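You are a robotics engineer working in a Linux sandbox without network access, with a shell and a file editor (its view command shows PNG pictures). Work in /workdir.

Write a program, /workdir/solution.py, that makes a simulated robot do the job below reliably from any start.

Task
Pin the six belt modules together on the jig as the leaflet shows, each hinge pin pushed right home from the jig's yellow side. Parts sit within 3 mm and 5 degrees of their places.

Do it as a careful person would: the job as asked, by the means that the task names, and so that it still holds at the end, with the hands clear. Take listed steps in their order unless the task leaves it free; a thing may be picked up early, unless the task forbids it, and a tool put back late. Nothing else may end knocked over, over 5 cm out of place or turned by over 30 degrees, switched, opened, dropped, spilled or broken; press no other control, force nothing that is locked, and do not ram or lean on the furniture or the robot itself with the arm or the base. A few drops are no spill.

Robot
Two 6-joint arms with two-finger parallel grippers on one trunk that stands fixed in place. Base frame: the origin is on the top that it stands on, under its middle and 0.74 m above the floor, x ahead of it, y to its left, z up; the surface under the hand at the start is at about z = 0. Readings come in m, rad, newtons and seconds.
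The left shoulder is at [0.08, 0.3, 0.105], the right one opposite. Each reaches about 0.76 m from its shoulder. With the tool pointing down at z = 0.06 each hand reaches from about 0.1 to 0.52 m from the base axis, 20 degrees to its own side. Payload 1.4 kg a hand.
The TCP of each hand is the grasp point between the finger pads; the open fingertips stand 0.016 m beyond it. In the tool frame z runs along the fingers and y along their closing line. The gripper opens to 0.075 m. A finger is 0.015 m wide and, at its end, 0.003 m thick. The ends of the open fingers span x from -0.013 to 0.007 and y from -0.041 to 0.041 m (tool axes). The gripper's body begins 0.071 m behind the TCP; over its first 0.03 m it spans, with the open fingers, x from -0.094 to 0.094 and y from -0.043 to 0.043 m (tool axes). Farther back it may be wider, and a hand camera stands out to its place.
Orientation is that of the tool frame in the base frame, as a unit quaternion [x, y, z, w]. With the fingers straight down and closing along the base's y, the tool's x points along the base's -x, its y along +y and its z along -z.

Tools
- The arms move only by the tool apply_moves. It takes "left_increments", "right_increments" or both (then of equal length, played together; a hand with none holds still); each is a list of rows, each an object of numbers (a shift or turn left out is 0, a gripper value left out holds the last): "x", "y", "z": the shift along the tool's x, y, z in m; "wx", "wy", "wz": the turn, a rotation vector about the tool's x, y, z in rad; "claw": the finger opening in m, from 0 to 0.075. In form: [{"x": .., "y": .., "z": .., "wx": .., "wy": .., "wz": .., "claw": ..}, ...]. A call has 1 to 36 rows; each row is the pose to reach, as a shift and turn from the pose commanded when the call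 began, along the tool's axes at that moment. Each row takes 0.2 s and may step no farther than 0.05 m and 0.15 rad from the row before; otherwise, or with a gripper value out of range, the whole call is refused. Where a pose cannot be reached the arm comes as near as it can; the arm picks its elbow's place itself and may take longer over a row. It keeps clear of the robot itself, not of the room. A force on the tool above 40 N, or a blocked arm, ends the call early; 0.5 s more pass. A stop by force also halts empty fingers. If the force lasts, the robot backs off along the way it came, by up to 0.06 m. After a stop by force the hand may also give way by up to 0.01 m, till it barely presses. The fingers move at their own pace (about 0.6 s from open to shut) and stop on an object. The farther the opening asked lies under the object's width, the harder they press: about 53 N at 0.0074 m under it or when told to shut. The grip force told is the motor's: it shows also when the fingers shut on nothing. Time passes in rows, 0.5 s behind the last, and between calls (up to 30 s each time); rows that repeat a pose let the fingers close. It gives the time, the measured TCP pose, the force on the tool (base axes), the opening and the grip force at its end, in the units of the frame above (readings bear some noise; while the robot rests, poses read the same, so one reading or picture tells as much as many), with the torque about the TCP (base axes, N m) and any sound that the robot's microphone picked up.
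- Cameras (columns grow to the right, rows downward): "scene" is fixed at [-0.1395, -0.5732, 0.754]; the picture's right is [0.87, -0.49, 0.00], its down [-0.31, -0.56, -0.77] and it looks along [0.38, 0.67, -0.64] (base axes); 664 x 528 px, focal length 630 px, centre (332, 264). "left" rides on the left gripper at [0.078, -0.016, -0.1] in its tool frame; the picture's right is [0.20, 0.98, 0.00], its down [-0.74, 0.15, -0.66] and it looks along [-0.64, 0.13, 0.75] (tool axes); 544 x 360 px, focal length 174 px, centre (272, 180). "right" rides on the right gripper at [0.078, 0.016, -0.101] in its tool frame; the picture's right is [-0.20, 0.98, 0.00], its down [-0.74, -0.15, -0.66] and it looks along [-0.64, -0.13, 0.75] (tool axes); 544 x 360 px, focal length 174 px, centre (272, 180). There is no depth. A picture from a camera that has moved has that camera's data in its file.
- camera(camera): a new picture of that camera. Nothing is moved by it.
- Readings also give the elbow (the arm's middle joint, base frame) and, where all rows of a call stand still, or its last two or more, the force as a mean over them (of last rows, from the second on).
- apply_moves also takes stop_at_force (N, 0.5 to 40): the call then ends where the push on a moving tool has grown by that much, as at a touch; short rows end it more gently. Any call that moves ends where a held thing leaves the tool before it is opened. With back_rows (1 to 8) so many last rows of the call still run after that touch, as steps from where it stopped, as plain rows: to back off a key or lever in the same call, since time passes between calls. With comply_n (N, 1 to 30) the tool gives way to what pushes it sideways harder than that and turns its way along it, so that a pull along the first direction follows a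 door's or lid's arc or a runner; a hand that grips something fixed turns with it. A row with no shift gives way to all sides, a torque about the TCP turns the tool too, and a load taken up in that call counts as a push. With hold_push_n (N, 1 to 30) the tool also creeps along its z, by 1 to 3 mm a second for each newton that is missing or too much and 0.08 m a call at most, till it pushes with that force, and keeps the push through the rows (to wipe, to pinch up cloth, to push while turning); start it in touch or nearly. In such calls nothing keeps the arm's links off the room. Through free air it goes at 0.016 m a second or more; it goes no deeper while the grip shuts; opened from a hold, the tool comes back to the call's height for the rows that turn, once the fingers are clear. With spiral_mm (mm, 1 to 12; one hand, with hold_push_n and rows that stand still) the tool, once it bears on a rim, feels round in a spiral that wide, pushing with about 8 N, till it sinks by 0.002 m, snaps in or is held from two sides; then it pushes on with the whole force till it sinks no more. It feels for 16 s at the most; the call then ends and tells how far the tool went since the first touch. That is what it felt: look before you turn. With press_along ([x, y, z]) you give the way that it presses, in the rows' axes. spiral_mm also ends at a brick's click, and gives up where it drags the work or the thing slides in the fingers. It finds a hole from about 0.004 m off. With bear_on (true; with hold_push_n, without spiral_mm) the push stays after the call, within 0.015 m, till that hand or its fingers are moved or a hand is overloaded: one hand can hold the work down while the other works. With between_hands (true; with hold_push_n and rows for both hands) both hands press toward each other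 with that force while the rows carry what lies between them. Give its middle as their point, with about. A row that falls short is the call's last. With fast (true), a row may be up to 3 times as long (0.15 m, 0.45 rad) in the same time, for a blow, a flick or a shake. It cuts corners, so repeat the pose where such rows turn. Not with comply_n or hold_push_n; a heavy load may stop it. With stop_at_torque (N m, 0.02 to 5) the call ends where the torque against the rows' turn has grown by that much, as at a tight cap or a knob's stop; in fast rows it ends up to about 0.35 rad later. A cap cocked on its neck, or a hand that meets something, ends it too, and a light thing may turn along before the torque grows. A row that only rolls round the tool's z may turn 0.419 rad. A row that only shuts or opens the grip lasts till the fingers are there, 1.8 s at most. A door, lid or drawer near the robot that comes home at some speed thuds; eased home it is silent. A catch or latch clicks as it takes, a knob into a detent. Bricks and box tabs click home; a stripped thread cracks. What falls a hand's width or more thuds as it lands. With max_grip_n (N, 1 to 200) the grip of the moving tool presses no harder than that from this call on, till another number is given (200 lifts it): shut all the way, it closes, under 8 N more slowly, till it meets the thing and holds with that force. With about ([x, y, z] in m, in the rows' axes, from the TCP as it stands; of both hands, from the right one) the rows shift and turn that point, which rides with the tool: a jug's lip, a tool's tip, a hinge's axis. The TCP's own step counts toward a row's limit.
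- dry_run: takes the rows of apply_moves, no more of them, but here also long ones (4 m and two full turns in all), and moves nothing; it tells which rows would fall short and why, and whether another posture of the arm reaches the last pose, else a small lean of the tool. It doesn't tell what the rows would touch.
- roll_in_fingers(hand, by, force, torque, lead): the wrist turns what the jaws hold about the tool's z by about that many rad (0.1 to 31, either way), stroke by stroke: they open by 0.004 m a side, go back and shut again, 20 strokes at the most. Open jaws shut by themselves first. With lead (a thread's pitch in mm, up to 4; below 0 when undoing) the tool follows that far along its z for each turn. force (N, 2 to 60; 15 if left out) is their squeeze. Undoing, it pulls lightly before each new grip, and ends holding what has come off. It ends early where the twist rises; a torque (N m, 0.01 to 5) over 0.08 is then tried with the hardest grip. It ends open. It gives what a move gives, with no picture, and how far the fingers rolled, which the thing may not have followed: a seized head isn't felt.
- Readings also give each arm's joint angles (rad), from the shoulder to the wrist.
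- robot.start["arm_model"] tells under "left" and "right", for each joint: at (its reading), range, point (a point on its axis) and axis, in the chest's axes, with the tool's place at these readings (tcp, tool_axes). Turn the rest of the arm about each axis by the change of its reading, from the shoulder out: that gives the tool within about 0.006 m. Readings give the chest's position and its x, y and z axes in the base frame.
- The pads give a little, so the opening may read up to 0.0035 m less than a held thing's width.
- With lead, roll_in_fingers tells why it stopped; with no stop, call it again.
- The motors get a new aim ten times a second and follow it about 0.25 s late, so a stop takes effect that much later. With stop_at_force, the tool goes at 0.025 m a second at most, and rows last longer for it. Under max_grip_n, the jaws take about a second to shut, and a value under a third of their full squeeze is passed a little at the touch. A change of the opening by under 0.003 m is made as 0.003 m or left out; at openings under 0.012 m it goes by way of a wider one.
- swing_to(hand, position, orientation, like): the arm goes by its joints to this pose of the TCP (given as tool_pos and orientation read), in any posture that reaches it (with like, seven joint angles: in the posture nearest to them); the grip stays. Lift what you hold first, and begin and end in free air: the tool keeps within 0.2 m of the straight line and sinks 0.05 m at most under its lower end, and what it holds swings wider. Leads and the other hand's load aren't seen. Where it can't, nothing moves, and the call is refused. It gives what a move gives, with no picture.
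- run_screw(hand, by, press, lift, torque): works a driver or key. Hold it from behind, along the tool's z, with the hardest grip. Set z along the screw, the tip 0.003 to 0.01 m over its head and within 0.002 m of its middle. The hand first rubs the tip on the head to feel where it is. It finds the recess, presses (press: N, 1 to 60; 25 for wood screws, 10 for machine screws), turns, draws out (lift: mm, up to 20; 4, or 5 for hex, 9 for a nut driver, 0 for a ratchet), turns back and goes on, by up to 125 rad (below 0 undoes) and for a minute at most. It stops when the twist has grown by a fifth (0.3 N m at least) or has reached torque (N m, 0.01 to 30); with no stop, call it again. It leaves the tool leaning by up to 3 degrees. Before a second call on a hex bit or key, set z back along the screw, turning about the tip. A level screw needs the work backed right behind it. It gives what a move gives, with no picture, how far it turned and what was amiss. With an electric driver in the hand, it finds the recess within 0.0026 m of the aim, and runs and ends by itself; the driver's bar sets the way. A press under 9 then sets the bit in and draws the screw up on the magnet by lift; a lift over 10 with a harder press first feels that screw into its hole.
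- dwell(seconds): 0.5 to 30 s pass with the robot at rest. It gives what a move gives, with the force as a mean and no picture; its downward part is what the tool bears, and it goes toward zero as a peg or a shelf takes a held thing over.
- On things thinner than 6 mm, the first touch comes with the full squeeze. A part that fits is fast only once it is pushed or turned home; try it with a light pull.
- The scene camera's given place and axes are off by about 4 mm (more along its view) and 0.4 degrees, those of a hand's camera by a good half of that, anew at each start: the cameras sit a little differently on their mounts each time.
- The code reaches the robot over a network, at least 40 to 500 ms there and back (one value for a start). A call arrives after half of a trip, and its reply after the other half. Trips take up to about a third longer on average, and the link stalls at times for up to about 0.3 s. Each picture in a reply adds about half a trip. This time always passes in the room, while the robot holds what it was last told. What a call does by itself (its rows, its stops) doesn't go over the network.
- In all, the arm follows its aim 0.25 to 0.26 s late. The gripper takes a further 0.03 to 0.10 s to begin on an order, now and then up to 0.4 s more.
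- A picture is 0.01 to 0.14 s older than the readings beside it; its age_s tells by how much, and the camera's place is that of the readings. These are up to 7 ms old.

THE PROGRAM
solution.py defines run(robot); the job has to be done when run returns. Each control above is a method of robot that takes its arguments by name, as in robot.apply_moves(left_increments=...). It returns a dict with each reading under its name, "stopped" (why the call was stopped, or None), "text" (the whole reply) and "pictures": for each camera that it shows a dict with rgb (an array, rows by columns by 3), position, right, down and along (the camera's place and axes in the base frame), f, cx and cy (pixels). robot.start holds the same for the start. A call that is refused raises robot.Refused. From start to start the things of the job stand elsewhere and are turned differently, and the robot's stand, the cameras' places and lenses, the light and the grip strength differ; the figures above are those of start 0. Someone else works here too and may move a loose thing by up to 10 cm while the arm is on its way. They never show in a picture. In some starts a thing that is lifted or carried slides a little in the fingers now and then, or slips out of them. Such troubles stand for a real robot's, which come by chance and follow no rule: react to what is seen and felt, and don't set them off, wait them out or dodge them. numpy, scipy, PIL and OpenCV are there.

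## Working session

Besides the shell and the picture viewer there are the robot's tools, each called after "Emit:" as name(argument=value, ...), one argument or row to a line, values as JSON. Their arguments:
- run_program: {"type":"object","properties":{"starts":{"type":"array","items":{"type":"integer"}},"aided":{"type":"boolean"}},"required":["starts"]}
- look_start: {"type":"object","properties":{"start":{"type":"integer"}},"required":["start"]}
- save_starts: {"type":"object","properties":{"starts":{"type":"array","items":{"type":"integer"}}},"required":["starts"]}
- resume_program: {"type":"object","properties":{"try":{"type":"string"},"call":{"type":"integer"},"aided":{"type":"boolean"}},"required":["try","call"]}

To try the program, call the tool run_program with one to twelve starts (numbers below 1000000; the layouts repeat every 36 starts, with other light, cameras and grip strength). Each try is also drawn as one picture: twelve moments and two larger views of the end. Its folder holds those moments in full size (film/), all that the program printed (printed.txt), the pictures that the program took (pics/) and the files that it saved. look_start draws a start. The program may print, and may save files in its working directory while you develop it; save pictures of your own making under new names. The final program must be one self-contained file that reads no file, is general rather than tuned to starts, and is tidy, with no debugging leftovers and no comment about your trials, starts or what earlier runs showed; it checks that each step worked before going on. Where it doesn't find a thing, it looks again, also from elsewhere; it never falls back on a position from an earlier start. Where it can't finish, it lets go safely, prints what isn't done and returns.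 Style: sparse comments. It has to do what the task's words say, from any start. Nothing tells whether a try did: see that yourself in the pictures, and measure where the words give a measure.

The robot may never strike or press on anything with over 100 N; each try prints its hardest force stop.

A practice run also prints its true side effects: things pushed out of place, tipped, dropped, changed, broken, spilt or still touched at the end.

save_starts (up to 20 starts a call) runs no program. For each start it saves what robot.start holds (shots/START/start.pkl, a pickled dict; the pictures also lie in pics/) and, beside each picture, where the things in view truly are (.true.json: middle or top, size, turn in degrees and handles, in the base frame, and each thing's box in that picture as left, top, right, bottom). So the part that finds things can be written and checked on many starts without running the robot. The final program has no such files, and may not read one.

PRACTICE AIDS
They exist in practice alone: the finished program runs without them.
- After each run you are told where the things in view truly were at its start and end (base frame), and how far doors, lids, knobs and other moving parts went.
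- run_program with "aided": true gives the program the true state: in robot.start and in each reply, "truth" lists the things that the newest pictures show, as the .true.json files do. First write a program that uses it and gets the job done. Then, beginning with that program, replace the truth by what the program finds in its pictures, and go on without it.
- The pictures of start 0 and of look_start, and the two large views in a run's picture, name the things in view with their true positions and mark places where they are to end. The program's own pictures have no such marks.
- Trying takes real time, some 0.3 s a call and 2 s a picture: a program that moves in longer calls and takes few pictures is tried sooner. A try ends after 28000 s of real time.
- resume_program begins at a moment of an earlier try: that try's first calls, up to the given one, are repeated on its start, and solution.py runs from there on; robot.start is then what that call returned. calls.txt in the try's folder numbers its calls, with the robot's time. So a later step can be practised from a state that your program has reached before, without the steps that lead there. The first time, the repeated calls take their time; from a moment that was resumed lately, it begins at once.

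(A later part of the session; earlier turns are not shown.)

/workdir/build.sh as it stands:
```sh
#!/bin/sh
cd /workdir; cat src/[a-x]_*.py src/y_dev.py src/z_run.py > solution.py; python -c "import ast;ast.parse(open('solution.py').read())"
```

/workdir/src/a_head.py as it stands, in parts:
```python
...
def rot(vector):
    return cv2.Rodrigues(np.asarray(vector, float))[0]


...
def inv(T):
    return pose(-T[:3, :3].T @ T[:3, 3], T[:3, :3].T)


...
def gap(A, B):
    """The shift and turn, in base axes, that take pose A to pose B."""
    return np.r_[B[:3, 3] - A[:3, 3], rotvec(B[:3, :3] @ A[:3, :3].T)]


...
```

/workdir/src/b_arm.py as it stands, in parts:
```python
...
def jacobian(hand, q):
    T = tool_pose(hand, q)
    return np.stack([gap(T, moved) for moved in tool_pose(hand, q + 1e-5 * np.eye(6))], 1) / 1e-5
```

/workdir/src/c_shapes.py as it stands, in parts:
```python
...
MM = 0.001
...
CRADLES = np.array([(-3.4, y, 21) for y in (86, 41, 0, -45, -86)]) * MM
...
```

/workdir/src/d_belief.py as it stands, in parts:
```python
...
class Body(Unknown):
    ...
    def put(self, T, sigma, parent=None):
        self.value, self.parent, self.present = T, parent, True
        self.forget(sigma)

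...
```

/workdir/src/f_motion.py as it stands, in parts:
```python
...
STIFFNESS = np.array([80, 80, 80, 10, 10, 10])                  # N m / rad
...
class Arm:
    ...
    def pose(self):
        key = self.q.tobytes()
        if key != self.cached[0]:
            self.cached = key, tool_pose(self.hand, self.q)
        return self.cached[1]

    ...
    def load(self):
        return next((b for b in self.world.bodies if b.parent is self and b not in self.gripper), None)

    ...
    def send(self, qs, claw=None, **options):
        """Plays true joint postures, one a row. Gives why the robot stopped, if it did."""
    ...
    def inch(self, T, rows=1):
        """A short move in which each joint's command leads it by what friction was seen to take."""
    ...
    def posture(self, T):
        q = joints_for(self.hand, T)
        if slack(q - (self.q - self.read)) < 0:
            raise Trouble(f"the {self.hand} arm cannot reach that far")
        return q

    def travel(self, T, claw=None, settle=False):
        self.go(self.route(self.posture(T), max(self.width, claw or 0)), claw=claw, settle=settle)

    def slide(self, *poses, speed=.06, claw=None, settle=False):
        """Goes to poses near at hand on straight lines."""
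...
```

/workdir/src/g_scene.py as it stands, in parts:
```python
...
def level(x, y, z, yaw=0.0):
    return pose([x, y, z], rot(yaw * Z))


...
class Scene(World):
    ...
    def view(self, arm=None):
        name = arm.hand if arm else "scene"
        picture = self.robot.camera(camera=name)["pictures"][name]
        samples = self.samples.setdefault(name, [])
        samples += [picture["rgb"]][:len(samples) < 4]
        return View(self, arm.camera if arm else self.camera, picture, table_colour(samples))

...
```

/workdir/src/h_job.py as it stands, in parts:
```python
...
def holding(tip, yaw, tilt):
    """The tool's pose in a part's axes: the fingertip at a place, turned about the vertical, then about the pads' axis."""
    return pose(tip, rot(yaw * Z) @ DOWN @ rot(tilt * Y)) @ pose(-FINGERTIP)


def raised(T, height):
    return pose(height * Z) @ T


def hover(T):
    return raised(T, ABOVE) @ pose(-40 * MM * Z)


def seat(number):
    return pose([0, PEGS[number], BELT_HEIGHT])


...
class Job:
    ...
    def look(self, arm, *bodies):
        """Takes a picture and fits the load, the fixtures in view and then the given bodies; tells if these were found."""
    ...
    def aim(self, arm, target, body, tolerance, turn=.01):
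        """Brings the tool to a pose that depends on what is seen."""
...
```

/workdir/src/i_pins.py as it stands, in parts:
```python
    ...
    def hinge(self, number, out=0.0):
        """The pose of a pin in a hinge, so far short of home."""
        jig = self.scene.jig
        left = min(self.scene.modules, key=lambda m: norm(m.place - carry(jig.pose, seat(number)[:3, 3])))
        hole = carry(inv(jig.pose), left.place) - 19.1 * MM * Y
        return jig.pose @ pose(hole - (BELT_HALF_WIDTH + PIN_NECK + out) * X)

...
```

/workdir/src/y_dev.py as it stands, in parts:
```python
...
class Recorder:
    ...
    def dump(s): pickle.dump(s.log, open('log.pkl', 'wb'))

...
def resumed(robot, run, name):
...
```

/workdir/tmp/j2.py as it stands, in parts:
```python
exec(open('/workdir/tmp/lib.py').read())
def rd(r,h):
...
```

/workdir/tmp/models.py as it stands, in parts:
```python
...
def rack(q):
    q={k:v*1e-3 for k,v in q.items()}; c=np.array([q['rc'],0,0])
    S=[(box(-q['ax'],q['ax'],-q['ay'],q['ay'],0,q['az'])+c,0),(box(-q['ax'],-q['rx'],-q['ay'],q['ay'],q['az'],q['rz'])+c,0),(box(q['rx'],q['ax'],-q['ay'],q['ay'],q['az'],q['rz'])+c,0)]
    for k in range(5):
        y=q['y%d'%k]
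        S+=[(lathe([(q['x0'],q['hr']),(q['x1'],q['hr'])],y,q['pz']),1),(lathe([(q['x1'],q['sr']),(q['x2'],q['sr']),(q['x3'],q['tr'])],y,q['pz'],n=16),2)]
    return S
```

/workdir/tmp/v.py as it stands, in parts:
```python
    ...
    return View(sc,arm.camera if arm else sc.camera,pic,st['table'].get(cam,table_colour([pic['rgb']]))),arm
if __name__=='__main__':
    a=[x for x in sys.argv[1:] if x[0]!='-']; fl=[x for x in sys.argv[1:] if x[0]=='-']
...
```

```bash
cd /workdir && head -30 runs/013_start13/printed.txt
```

```text
   plan right [inf 4.7 1.9 1.1 0.7 0.2 0.  0.2 1.8 inf inf inf inf inf inf inf inf inf inf inf inf 3.2 4.8 inf inf inf] 0.0 0.0
      [120] jig ok e0.76 c0.89 n2453 [-2.2 -2.3 -1.9 -1.6  3.8  2. ]
      [120] rack ok e0.82 c0.94 n1130 [-0.4  0.6  0.8 -1.2 -1.  -0.3]
      [122] jig ok e0.91 c0.90 n2059 [-0.9  0.1  0.2 -0.4  1.7  0.5]
      [122] rack ok e0.77 c0.96 n1221 [-0.   0.6  0.2 -1.2 -0.7 -1.2]
   miss [ 0.8  0.4  0.4 -1.2 -2.4 -2.8]
      [125] jig ok e0.93 c0.92 n1924 [ 0.3  0.4 -0.1 -1.  -0.4  0.1]
      [125] rack ok e0.74 c0.95 n1251 [ 0.3  0.3 -0.2 -0.4  0.1 -0.7]
   at pin [ 0.3 -0.1  0.6 -1.4 -2.3 -0.6]
   width 0.0106 [ 0.9  0.5  0.8  3.6 -4.4 -2.2]
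      [127] 4 ok e0.74 c0.90 n75 
      [127] jig ok e0.92 c0.93 n1912 [-0.4 -0.1 -0.3 -0.4  0.5  0.2]
      [127] rack ok e0.76 c0.96 n1114 [ 0.  -0.3 -0.2  0.7  0.6  0.2]
      [129] 4 ok e0.53 c0.88 n75 
      [129] jig ok e0.78 c0.93 n2445 [ 0.1 -0.7 -0.4 -0.8  0.9  0.8]
      [129] rack ok e0.81 c0.95 n1022 [-0.4  0.3  0.5 -0.4 -0.7  0.2]
   held True [-0.2 -0.1 -0.1 -0.   0.   0.1]
CHECKPOINT held 129
      [131] 4 FAIL e0.31 c0.80 n75 
      [131] jig ok e0.87 c0.86 n1305 [-0.8  6.1  5.1  0.3  6.1 -1. ]
      [131] rack ok e0.73 c0.88 n857 [ 0.1  0.4 -0.7  0.6  0.   1.3]
      [133] 4 FAIL e0.41 c0.80 n75 
      [133] jig ok e0.89 c0.85 n1404 [-0.3  0.4 -0.3 -1.4  2.1  0.2]
      [133] rack ok e0.72 c0.90 n925 [-0.   0.3 -0.5  0.8 -0.5  0.8]
   miss [-0.4 -0.1 -0.2  2.4 -1.4  2.1]
   fed 0.057 [-0.  -0.  -0.   0.8  1.4 -2.3] [-3.6  4.9 -4.7 -3.5 -1.2 -2.3]
      [135] 4 FAIL e0.35 c0.78 n75 
      [135] jig ok e0.86 c0.85 n1445 [ 1.1  0.5  0.3 -0.5 -0.8 -0.8]
      [135] rack ok e0.68 c0.89 n954 [-0.1  0.2 -0.2  0.2 -0.4 -0.1]
   fed 0.057 [ 0.5 -0.4  0.3  0.9  0.2 -4.3]
```

```bash
cd /workdir && OMP_NUM_THREADS=1 python tmp/v.py 013_start13 127 131 135 143 147 150 -c -f
```

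```text
(no output)
```

View /workdir/tmp/a.png

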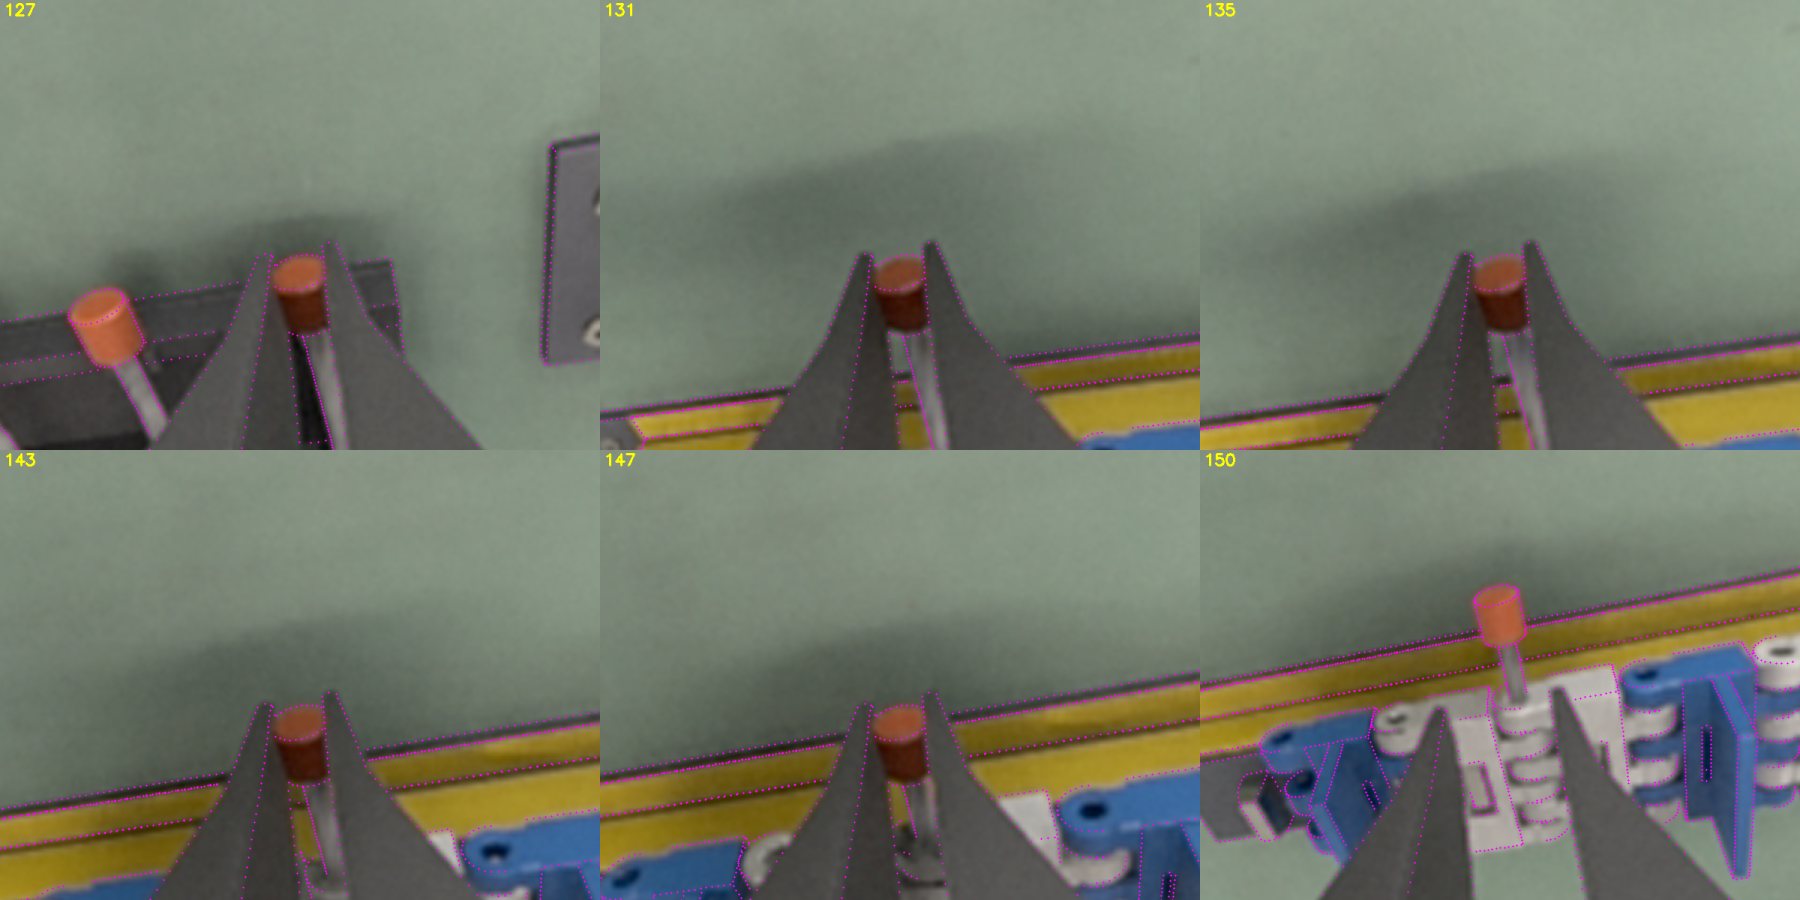

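```bash
cd /workdir && cat > src/z_run.py <<'EOF'

def run(robot):
    robot, job = resumed(robot, '013_start13', 'fed')
    sc = job.scene; arm = sc.arms[1]; pin = sc.pins[0]; jig = sc.jig
    try:
        tools = np.array([pose(R=rot(np.radians(-10) * Y)) @ holding([0, 0, 0], yaw, 0) for yaw in (np.pi / 2, -np.pi / 2)])
        tools = pose([-36.7 * MM, 0, -3 * MM]) @ tools
        paths = np.stack([job.hinge(2, out) @ tools for out in (0, 28 * MM)], 1)
        cost = job.cost(arm, paths, [(0, 0), (1, 0)], [pin]); print(cost)
        tool = tools[cost.argmin()]
        arm.travel(raised(job.hinge(2, 28 * MM) @ tool, 20 * MM), 0.0)
        job.look(arm, jig)
        job.aim(arm, lambda: job.hinge(2, 26 * MM) @ tool, jig, 1 * MM)
        for k, out in enumerate(np.arange(22, -1, -2) * MM):
            arm.inch(job.hinge(2, out) @ tool)
            F = np.linalg.solve(jacobian(arm.hand, arm.q).T, STIFFNESS * (arm.aimed - arm.q))
            print('push', out, gap(arm.pose, job.hinge(2, out) @ tool) * 1e3, (arm.aimed - arm.q) * 1e3, F[:3], robot.log[-1][2]['right_wrist_force'])
        job.look(arm, jig)
        q0 = arm.posture(job.hinge(2, 0) @ tool); J = jacobian(arm.hand, q0)
        for F in (1, 2, 4, 6, 8, 11, 14):
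            arm.send([q0 + J[:3].T @ (F * X) / STIFFNESS] * 3)
            print('force', F, gap(arm.pose, job.hinge(2, 0) @ tool) * 1e3, robot.log[-1][2]['right_wrist_force'], [k for k in robot.log[-1][2] if 'sound' in k or 'hear' in k])
            if F in (4, 8, 14): sc.view(arm)
        print(robot.log[-2][2]['text'])
        arm.send([q0 + J[:3].T @ (F * X) / STIFFNESS for F in (10, 5, 0)])
        arm.slide(job.hinge(2, 15 * MM) @ tool, raised(job.hinge(2, 15 * MM) @ tool, 30 * MM), claw=.04)
        pin.put(inv(jig.pose) @ job.hinge(2), [3 * MM, .4 * MM, .4 * MM, 0, .01, .01], jig)
        job.look(arm, jig); print(gap(job.hinge(2), pin.pose) * 1e3)
    finally: robot.dump()
EOF
./build.sh
```

```text
(no output)
```

Emit:
resume_program(
  try="013_start13",
  call=150,
)

```text
start 13: the program ran to its end; ended at 363 s after 30 calls; force stops 0; side effects: none; picture: runs/014_start13/film.png
truly, at the start (base frame, m): belt module middle [0.21, 0.149, 0.008], turned 53.0 degrees; flight module middle [0.304, 0.207, 0.022], turned 25.0 degrees; belt module middle [0.333, 0.11, 0.008], turned 117.0 degrees; belt module middle [0.164, 0.304, 0.008], turned 149.0 degrees; flight module middle [0.273, 0.398, 0.022], turned 51.0 degrees; belt module middle [0.376, 0.368, 0.008], turned -30.0 degrees; hinge pin middle [0.267, -0.253, 0.021], turned -90.0 degrees; hinge pin middle [0.267, -0.298, 0.021], turned -90.0 degrees; hinge pin middle [0.267, -0.339, 0.021], turned -90.0 degrees; hinge pin middle [0.267, -0.384, 0.021], turned -90.0 degrees; hinge pin middle [0.267, -0.425, 0.021], turned -90.0 degrees; leaflet middle [0.518, -0.022, 0.133], turned -86.0 degrees
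truly, at the end (base frame, m): belt module middle [0.255, 0.045, 0.044], turned 90.0 degrees; flight module middle [0.255, -0.107, 0.058], turned -90.0 degrees; belt module middle [0.255, -0.031, 0.044], turned 92.0 degrees; belt module middle [0.164, 0.304, 0.008], turned 149.0 degrees; flight module middle [0.255, 0.007, 0.058], turned -90.0 degrees; belt module middle [0.255, -0.069, 0.044], turned -89.0 degrees; hinge pin middle [0.25, -0.05, 0.044], turned -88.0 degrees; hinge pin middle [0.267, -0.298, 0.021], turned -90.0 degrees; hinge pin middle [0.267, -0.339, 0.021], turned -90.0 degrees; hinge pin middle [0.267, -0.384, 0.021], turned -90.0 degrees; hinge pin middle [0.267, -0.425, 0.021], turned -90.0 degrees; leaflet middle [0.518, -0.022, 0.133], turned -86.0 degrees
2.5  2.7 -4.2] [1.9 4.3 0.9] [0.3, -1.1, -1.1]
push 0.016 [ 0.4 -0.4 -0.5 -2.6  0.9  2.1] [-4.3  8.7 -7.  -1.6  3.  -8. ] [2.7 4.3 0.8] [-0.9, -0.1, 0.9]
push 0.014 [-0.5  0.3 -0.   1.7  0.2 -1.7] [-2.9  7.8 -6.3 -2.   3.  -4.8] [2.2 4.  0.7] [-1.2, -1.5, 0.7]
push 0.012 [ 1.1  0.4 -0.   1.  -1.  -0.9] [-5.5  9.4 -8.2 -4.9  4.4 -6.6] [3.2 4.7 0.8] [-0.8, 0.1, -0.7]
push 0.01 [-0.5 -0.3 -0.1 -1.  -1.8  1.1] [-3.1  8.1 -6.2 -5.2  6.3 -5.4] [2.3 3.9 0.5] [-0.5, -1.1, 0.3]
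push 0.008 [ 0.3  0.2  0.3 -0.2 -3.6  1.6] [-2.   7.5 -5.6 -4.8  9.6 -6.1] [2.  3.7 0.4] [-2.8, -2.0, -0.5]
push 0.006 [ 0.9  0.  -0.1  0.3 -1.6  3.9] [ -4.3   7.3  -5.   -6.1  10.6 -11.8] [2.6 3.1 0.3] [-1.1, -1.6, 0.4]
push 0.004 [ 0.3  0.1 -0.3  1.7 -1.4 -5.3] [-5.3  7.6 -4.4 -8.6 10.8 -7.5] [2.7 2.9 0. ] [-2.2, -0.3, 0.0]
push 0.002 [-1.3  0.2 -0.2  2.1 -1.1 -3.4] [ -1.4   5.3  -1.2 -11.   10.9  -0. ] [ 1.   1.6 -0.6] [-0.5, -1.1, 0.2]
push 0.0 [-1.4 -1.2 -0.2 -4.1 10.   2.8] [-3.8  4.8 -1.2 -4.3  2.5  0.3] [ 1.5  1.3 -0.3] [-0.4, -0.2, 0.7]
      [167] jig ok e0.74 c0.85 n2359 [ 2.5  0.5 -0.3  0.8 -0.8 -0.8]
force 1 [-2.2 -0.5 -0.6 -2.   8.7  3. ] [-1.4, -0.6, -0.3] []
force 2 [-2.5 -0.4 -0.5 -3.   9.6  3.7] [-1.9, 0.9, 0.2] []
force 4 [-2.9 -0.4 -0.8 -3.3 12.   3.9] [-1.8, 0.3, 0.5] []
force 6 [-3.2 -0.1 -0.9 -1.8 12.8  0.6] [-5.0, -0.6, -1.6] []
force 8 [-3.6  0.  -1.  -1.9 15.1  1.1] [-5.9, 0.3, 0.7] []
force 11 [-4.3 -0.1 -1.3 -1.8 18.5  0.4] [-8.9, -0.6, -0.6] []
force 14 [-4.9  0.1 -1.2 -1.  20.3  1.6] [-11.1, -0.9, 0.2] []
clock: 357.9
left_tool_pos: [0.1877, 0.4259, 0.1839]
left_orientation: [-0.383, 0.916, 0.038, 0.114]
left_wrist_force: [-0.5, -0.4, 0.5]
left_mean force: [0.43, 0.01, 0.18]
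left_torque: [-0.01, -0.02, 0.02]
left_width: 0.066
left_finger_force: 0.0
left_joint angles: [-0.796, -0.372, 0.0, 1.874, 1.398, 1.552, -0.002]
left_elbow: [0.0069, 0.2461, 0.3511]
right_tool_pos: [0.2181, -0.0483, 0.06]
right_orientation: [0.716, -0.692, 0.065, -0.072]
right_wrist_force: [-11.1, -0.9, 0.2]
right_mean force: [-11.4, 0.23, -0.02]
right_torque: [0.06, 0.17, 0.05]
right_width: 0.0
right_finger_force: 41.5
right_joint angles: [1.168, 0.187, 0.0, 1.894, 0.972, 1.742, -0.443]
right_elbow: [0.0871, -0.2359, 0.3641]
right joints allow a turn about the tool's z of: [2.618, -1.571]
chest position: [-0.0001, -0.0, 0.1049]
chest axes: [[1.0, 0.0, 0.0], [0.0, 1.0, 0.0], [0.0, 0.0, 1.0]]
      [180] jig ok e0.79 c0.87 n2689 [-0.4  1.3  1.5  0.3  2.   1.6]
[ 1.1 -0.1 -0.1  0.  -1.1  2.2]
```

```bash
cd /workdir && head -36 runs/014_start13/printed.txt
```

```text
[ 0. inf]
      [152] jig ok e0.79 c0.89 n2630 [-0.1  4.7  4.2  0.7  3.   0.8]
      [154] jig ok e0.80 c0.90 n2668 [ 0.4  2.2 -0.1 -1.4  2.6 -1. ]
   miss [ 0.2  0.1  0.3  2.7  2.6 -3.3]
push 0.022 [-0.2 -0.1  0.3  0.7 -2.4 -0.3] [-1.2  2.8 -3.5 -3.8 -0.7 -1.8] [0.9 1.8 0.4] [-0.3, -0.6, -0.1]
push 0.02 [-0.5  0.5 -0.1 -0.3  0.2  1.6] [-0.6  3.8 -5.7 -2.6  2.6 -3.1] [1.1 2.9 0.9] [-1.3, -0.5, -0.1]
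push 0.018000000000000002 [-0.2  0.6 -0.3 -0.6  0.4  1.8] [-1.5  7.3 -7.4 -2.5  2.7 -4.2] [1.9 4.3 0.9] [0.3, -1.1, -1.1]
push 0.016 [ 0.4 -0.4 -0.5 -2.6  0.9  2.1] [-4.3  8.7 -7.  -1.6  3.  -8. ] [2.7 4.3 0.8] [-0.9, -0.1, 0.9]
push 0.014 [-0.5  0.3 -0.   1.7  0.2 -1.7] [-2.9  7.8 -6.3 -2.   3.  -4.8] [2.2 4.  0.7] [-1.2, -1.5, 0.7]
push 0.012 [ 1.1  0.4 -0.   1.  -1.  -0.9] [-5.5  9.4 -8.2 -4.9  4.4 -6.6] [3.2 4.7 0.8] [-0.8, 0.1, -0.7]
push 0.01 [-0.5 -0.3 -0.1 -1.  -1.8  1.1] [-3.1  8.1 -6.2 -5.2  6.3 -5.4] [2.3 3.9 0.5] [-0.5, -1.1, 0.3]
push 0.008 [ 0.3  0.2  0.3 -0.2 -3.6  1.6] [-2.   7.5 -5.6 -4.8  9.6 -6.1] [2.  3.7 0.4] [-2.8, -2.0, -0.5]
push 0.006 [ 0.9  0.  -0.1  0.3 -1.6  3.9] [ -4.3   7.3  -5.   -6.1  10.6 -11.8] [2.6 3.1 0.3] [-1.1, -1.6, 0.4]
push 0.004 [ 0.3  0.1 -0.3  1.7 -1.4 -5.3] [-5.3  7.6 -4.4 -8.6 10.8 -7.5] [2.7 2.9 0. ] [-2.2, -0.3, 0.0]
push 0.002 [-1.3  0.2 -0.2  2.1 -1.1 -3.4] [ -1.4   5.3  -1.2 -11.   10.9  -0. ] [ 1.   1.6 -0.6] [-0.5, -1.1, 0.2]
push 0.0 [-1.4 -1.2 -0.2 -4.1 10.   2.8] [-3.8  4.8 -1.2 -4.3  2.5  0.3] [ 1.5  1.3 -0.3] [-0.4, -0.2, 0.7]
      [167] jig ok e0.74 c0.85 n2359 [ 2.5  0.5 -0.3  0.8 -0.8 -0.8]
force 1 [-2.2 -0.5 -0.6 -2.   8.7  3. ] [-1.4, -0.6, -0.3] []
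force 2 [-2.5 -0.4 -0.5 -3.   9.6  3.7] [-1.9, 0.9, 0.2] []
force 4 [-2.9 -0.4 -0.8 -3.3 12.   3.9] [-1.8, 0.3, 0.5] []
force 6 [-3.2 -0.1 -0.9 -1.8 12.8  0.6] [-5.0, -0.6, -1.6] []
force 8 [-3.6  0.  -1.  -1.9 15.1  1.1] [-5.9, 0.3, 0.7] []
force 11 [-4.3 -0.1 -1.3 -1.8 18.5  0.4] [-8.9, -0.6, -0.6] []
force 14 [-4.9  0.1 -1.2 -1.  20.3  1.6] [-11.1, -0.9, 0.2] []
clock: 357.9
left_tool_pos: [0.1877, 0.4259, 0.1839]
left_orientation: [-0.383, 0.916, 0.038, 0.114]
left_wrist_force: [-0.5, -0.4, 0.5]
left_mean force: [0.43, 0.01, 0.18]
left_torque: [-0.01, -0.02, 0.02]
left_width: 0.066
left_finger_force: 0.0
left_joint angles: [-0.796, -0.372, 0.0, 1.874, 1.398, 1.552, -0.002]
left_elbow: [0.0069, 0.2461, 0.3511]
right_tool_pos: [0.2181, -0.0483, 0.06]
right_orientation: [0.716, -0.692, 0.065, -0.072]
```

```bash
cd /workdir && python - <<'EOF'
import pickle
keys=set()
for r in ('009','013','014'):
    for n,k,x in pickle.load(open(f'/workdir/runs/{r}_start13/log.pkl','rb')): keys|=set(x)
print(keys)
EOF
cat > tmp/fe.py <<'EOF'
exec(open('/workdir/tmp/lib.py').read())
class R: start=pickle.load(open('/workdir/shots/13/start.pkl','rb'))
def ideal(jx,jy):
    job=Job(R); sc=job.scene
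    sc.jig.put(level(jx,jy,0),np.zeros(6))
    sc.rack.put(level(jx+.012+.0034,jy-.289,0),np.zeros(6))
    for p,c in zip(sc.pins,CRADLES): p.put(pose(c),np.zeros(6),sc.rack)
    for k,m in enumerate(sc.modules): m.put(seat(k),np.zeros(6),sc.jig)
    return job,sc
JIGS=[(.255,-.05),(.255,.05),(.255,-.15),(.255,-.2),(.255,.25),(.205,-.2),(.205,-.25),(.205,.2),(.155,-.2),(.155,.25)]
if __name__=='__main__':
  tl,rl=np.arange(-50,51,10),np.arange(-80,81,10)
  grips=np.array([holding([-30*MM,0,-4.5*MM],y,np.radians(t)) for y in (0,np.pi) for t in tl])
  tools=(np.array([pose(R=rot(np.radians(r)*X)) for r in rl])[None]@grips[:,None]).reshape(-1,4,4)
  for jx,jy in JIGS:
    job,sc=ideal(jx,jy); print('JIG',jx,jy)
    for arm in sc.arms:
        take=np.array([job.cost(arm,np.array([[p.pose@T,hover(p.pose@T)] for T in tools]),[(0,.024),(1,.024)],[p]).reshape(len(grips),-1).min(1) for p in sc.pins])
        print('  ',arm.hand,'take',[' '.join(''.join('.' if not np.isfinite(c) else str(min(9,int(c*2))) for c in half) for half in row.reshape(2,-1)) for row in take[[0,2,4]]])
        for h in range(5):
            s=''
            for let in (20,36):
                paths=np.stack([job.hinge(h,o*MM)@tools for o in (let,61)],1)
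                c=job.cost(arm,paths,[(0,.018),(1,.012)]).reshape(len(grips),-1)+.3*np.radians(rl)**2
                b=np.unravel_index(c.argmin(),c.shape)
                s+=' | '+' '.join(''.join('.' if not np.isfinite(x) else str(min(9,int(x*2))) for x in half) for half in c.min(1).reshape(2,-1))+f' roll {rl[b[1]]:3d}'
            print('     h',h,s)
EOF
OMP_NUM_THREADS=1 python tmp/fe.py
```

```text
{'left_tool_pos', 'chest position', 'left_width', 'right_tool_pos', 'right_orientation', 'truth', 'left_joint angles', 'right_finger_force', 'left_elbow', "left joints allow a turn about the tool's z of", 'left_torque', 'left_wrist_force', 'right_elbow', 'left_mean force', 'left_orientation', 'text', 'right_wrist_force', 'right_torque', 'pictures', "right joints allow a turn about the tool's z of", 'right_width', 'left_finger_force', 'right_joint angles', 'chest axes', 'stopped', 'arm_model', 'taken', 'right_mean force', 'clock'}
JIG 0.255 -0.05
   left take ['..220...... ....10124..', '........... ....113....', '........... ...........']
     h 0  | ..40000.... ....0001... roll   0 | ..400003... ...20001... roll   0
     h 1  | ...2000.... ...10004... roll   0 | ...2000.... ...00004... roll   0
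     h 2  | .200000.... ...20002... roll   0 | .2000004... ...00002... roll   0
     h 3  | 0000000.... ...1000014. roll   0 | 00000003... ...0000014. roll   0
     h 4  | 0000003.... ...10000001 roll   0 | 0000001.... ...00000001 roll   0
   right take ['.2100001... .......3...', '..321001... .......3...', '10000001... ......1001.']
     h 0  | ..41001.... ...20003... roll   0 | ..41000.... ...10003... roll   0
     h 1  | ...4000.... ....0002... roll   0 | ...40003... ...10002... roll   0
     h 2  | .510000.... ....10002.. roll   0 | .5100004... ....00002.. roll   0
     h 3  | 3000000.... ....000001. roll   0 | 30000004... ...2000001. roll   0
     h 4  | 0000000.... ....2000002 roll   0 | 00000003... ....1000002 roll   0
JIG 0.255 0.05
   left take ['100000..... ....000001.', '.1000...... ....00001..', '........... ....114....']
     h 0  | 0000000.... ....2000002 roll   0 | 00000003... ....1000002 roll   0
     h 1  | 3000000.... ....000001. roll   0 | 30000004... ...2000001. roll   0
     h 2  | .510000.... ....10002.. roll   0 | .5100004... ....00002.. roll   0
     h 3  | ...4000.... ....0002... roll   0 | ...40003... ...10002... roll   0
     h 4  | ..41001.... ...20003... roll   0 | ..41000.... ...10003... roll   0
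   right take ['20000001... ......2001.', '40000001... .......14..', '..332001... ......34...']
     h 0  | 0000003.... ...10000001 roll   0 | 0000001.... ...00000001 roll   0
     h 1  | 0000000.... ...1000014. roll   0 | 00000003... ...0000014. roll   0
     h 2  | .200000.... ...20002... roll   0 | .2000004... ...00002... roll   0
     h 3  | ...2000.... ...10004... roll   0 | ...2000.... ...00004... roll   0
     h 4  | ..40000.... ....0001... roll   0 | ..400003... ...20001... roll   0
JIG 0.255 -0.15
   left take ['........... ...........', '........... ...........', '........... ...........']
     h 0  | 1000000.... ...100002.. roll   0 | 10000003... ...000002.. roll   0
     h 1  | 0000002.... ...10000002 roll   0 | 0000001.... ...00000002 roll   0
     h 2  | 0000002.... ...10000002 roll   0 | 0000002.... ..400000002 roll   0
     h 3  | 0000001.... ...00000004 roll -10 | 00000003... ..200000004 roll -10
     h 4  | 30000...... ..60000014. roll -20 | 2000002.... ..40000014. roll -20
   right take ['.2210001... .......2...', '10000001... ......0001.', '10000002... .....10001.']
     h 0  | .000000.... ....000002. roll   0 | .0000004... ...2000002. roll   0
     h 1  | 0000000.... ....1000004 roll   0 | 00000003... ....0000004 roll   0
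     h 2  | 0000000.... ....3000000 roll   0 | 00000004... ....1000000 roll   0
     h 3  | 0000000.... .....000114 roll   0 | 00000003... ....1000114 roll   0
     h 4  | 2000001.... ....3112... roll   0 | 2000001.... ....2112... roll   0
JIG 0.255 -0.2
   left take ['........... ...........', '........... ...........', '........... ...........']
     h 0  | 0000000.... ...10000001 roll   0 | 00000003... ...00000001 roll   0
     h 1  | 00000...... ...00000002 roll   0 | 0000002.... ..700000002 roll   0
     h 2  | 000000..... ...20000014 roll -10 | 000000..... ..500000014 roll -10
     h 3  | .20000..... ..6000002.. roll -20 | 4000000.... ..1000002.. roll -20
     h 4  | ..522...... ..40114.... roll -30 | ..31012.... ..30115.... roll -40
   right take ['10000001... ......200..', '10000001... ......0001.', '10000003... .....00001.']
     h 0  | 0000000.... ....2000002 roll   0 | 00000003... ....1000002 roll   0
     h 1  | 0000000.... ....1000000 roll   0 | 00000003... ....1000000 roll   0
     h 2  | 0000000.... .....10123. roll   0 | 00000004... ....200133. roll   0
     h 3  | 3211000.... .....123... roll -10 | 31100003... ....3123... roll -10
     h 4  | ..542...... ....67..... roll -40 | .544102.... ....67..... roll -30
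JIG 0.255 0.25
   left take ['10000002... .....10001.', '2000000.... .....00001.', '100000..... ....100001.']
     h 0  | ...411..... .....67.... roll -40 | ...41013... .....67.... roll -50
     h 1  | .....32.... ........... roll  20 | ..5..313... ........... roll  20
     h 2  | 5210001.... .....33.... roll  10 | 42000014... ....333.... roll  10
     h 3  | 1000000.... ....31013.. roll   0 | 10000003... ....20013.. roll   0
     h 4  | 0000000.... ....2000002 roll   0 | 00000003... ....1000002 roll   0
   right take ['2000001.... .....00001.', '20000003... .....10001.', '20000001... ......0001.']
     h 0  | ........... ..4........ roll  40 | ......5.... ..35....... roll  40
     h 1  | ........... ...3544.... roll  30 | ......4.... ..42345.... roll  30
     h 2  | .20011..... ...220013.. roll  50 | .10011..... ...100013.. roll  30
     h 3  | 00000...... ...0000002. roll  10 | 0000002.... ..50000002. roll  10
     h 4  | 0000000.... ...00000002 roll   0 | 00000003... ..100000002 roll   0
JIG 0.205 -0.2
   left take ['........... ...........', '........... ...........', '........... ...........']
     h 0  | 0000000.... ..1000001.. roll   0 | 00000003... ..0000001.. roll   0
     h 1  | 000000..... ..4000001.. roll   0 | 0000002.... ..3000001.. roll   0
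     h 2  | 0000002.... ..3000001.. roll -10 | 0000002.... ..1000001.. roll -10
     h 3  | 1011212.... ..1211003.. roll -40 | 10102103... .41200003.. roll -30
     h 4  | ........... ..444...... roll -40 | ....435.... .5344...... roll -40
   right take ['10000001... .....2001..', '20000001... .....00001.', '20000001... ....000001.']
     h 0  | .000000.... ...10000002 roll   0 | .0000003... ...00000002 roll   0
     h 1  | 3000000.... ....0000000 roll   0 | 30000003... ...10000000 roll   0
     h 2  | 3100000.... ....200122. roll -30 | 31000004... ...4000012. roll -20
     h 3  | ..44222.... ....324.... roll -20 | ..442213... ....3245... roll -20
     h 4  | ........... ........... roll -80 | ......5.... ........... roll -40
JIG 0.205 -0.25
   left take ['........... ...........', '........... ...........', '........... ...........']
     h 0  | 0000000.... ..0000001.. roll -10 | 00000003... .40000001.. roll -10
     h 1  | 00000...... ..3000002.. roll -20 | 0000002.... .73000001.. roll -20
     h 2  | 211113..... ..4.21125.. roll -40 | 211113..... ..4411124.. roll -40
     h 3  | ........... ........... roll -80 | ........... ........... roll -80
     h 4  | ........... ........... roll -80 | ........... ........... roll -80
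   right take ['10000001... ....200001.', '20000001... ....000001.', '20000002... ....000001.']
     h 0  | 1000000.... ...20000002 roll   0 | 10000003... ...10000002 roll   0
     h 1  | 5200042.... ....001335. roll -30 | 6200001.... ...2001323. roll -20
     h 2  | ..65334.... ....536.... roll -40 | ..643344... ....436.... roll -40
     h 3  | ........... ........... roll -80 | ........... ........... roll -80
     h 4  | ....6...... ........... roll  60 | ....5433... ........... roll  30
JIG 0.205 0.2
   left take ['...10001... ....00003..', '1000001.... ...2000002.', '100000..... ...1000002.']
     h 0  | ........... ........... roll -80 | ......5.... ........... roll  40
     h 1  | ..44222.... ....3246... roll  20 | ..442213... ....3245... roll  20
     h 2  | 3100000.... ....200122. roll  30 | 31000004... ...4000012. roll  20
     h 3  | 4000000.... ....0000000 roll   0 | 40000003... ...10000000 roll   0
     h 4  | .000000.... ...10000002 roll   0 | .0000003... ...00000002 roll   0
   right take ['...10001... ....00003..', '30000001... ....20000..', '30000001... .....00002.']
     h 0  | ...56...... ..44....... roll  40 | ...5434.... .5344...... roll  40
     h 1  | 1011102.... ..1210003.. roll  40 | 00101013... .41200002.. roll  30
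     h 2  | 0000002.... ..3000001.. roll  10 | 0000002.... ..1000001.. roll  10
     h 3  | 000000..... ..4000001.. roll   0 | 0000002.... ..3000001.. roll   0
     h 4  | 0000000.... ..1000001.. roll   0 | 00000003... ..0000001.. roll   0
JIG 0.155 -0.2
   left take ['........... ...........', '........... ...........', '........... ...........']
     h 0  | .100000.... .400000.... roll   0 | .1000003... .200000.... roll   0
     h 1  | .100002.... ..30000.... roll -20 | .100001.... .430000.... roll -10
     h 2  | .100002.... .412000.... roll -30 | .100002.... .311000.... roll -30
     h 3  | .111234.... .433111.... roll -30 | .2112323... 7332112.... roll -40
     h 4  | ........... ........... roll -80 | ........... ........... roll -80
   right take ['.3100001... .....2212..', '30000001... ...3000001.', '20000001... ...0000001.']
     h 0  | ..00000.... ..200000001 roll   0 | ..000003... .6200000000 roll   0
     h 1  | .600002.... ..500000000 roll -10 | .600001.... ..300000000 roll -10
     h 2  | ..10013.... ...20010014 roll -30 | ..10013.... ..510000013 roll -30
     h 3  | ....5...... ...7733445. roll -40 | ....5...... ...7433335. roll -40
     h 4  | ........... ........... roll -80 | ........... ........... roll -80
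JIG 0.155 0.25
   left take ['...21001... ...10023...', '..420001... ...002.....', '2000002.... ..2000000..']
     h 0  | ........... ........... roll -80 | ........... ........... roll -80
     h 1  | ........... ........... roll -80 | ........... ........... roll -80
     h 2  | ........... .....6657.. roll  50 | ........... .....666... roll  50
     h 3  | ..210...... ...2000123. roll  30 | ..21002.... ...20000114 roll  30
     h 4  | ..00000.... ..400000001 roll  10 | ..000003... ..200000000 roll  10
   right take ['..210001... ..2002.....', '..410001... ...10005...', '.0000001... ....000002.']
     h 0  | ........... ........... roll -80 | ........... ........... roll -80
     h 1  | ........... ........... roll -80 | ........... ........... roll -80
     h 2  | ........... ....444.... roll  50 | ........... ...4444.... roll  60
     h 3  | .2000...... ..300014... roll  30 | .000002.... .4300014... roll  20
     h 4  | .000000.... .3000014... roll  10 | .0000003... 72000004... roll  10
```

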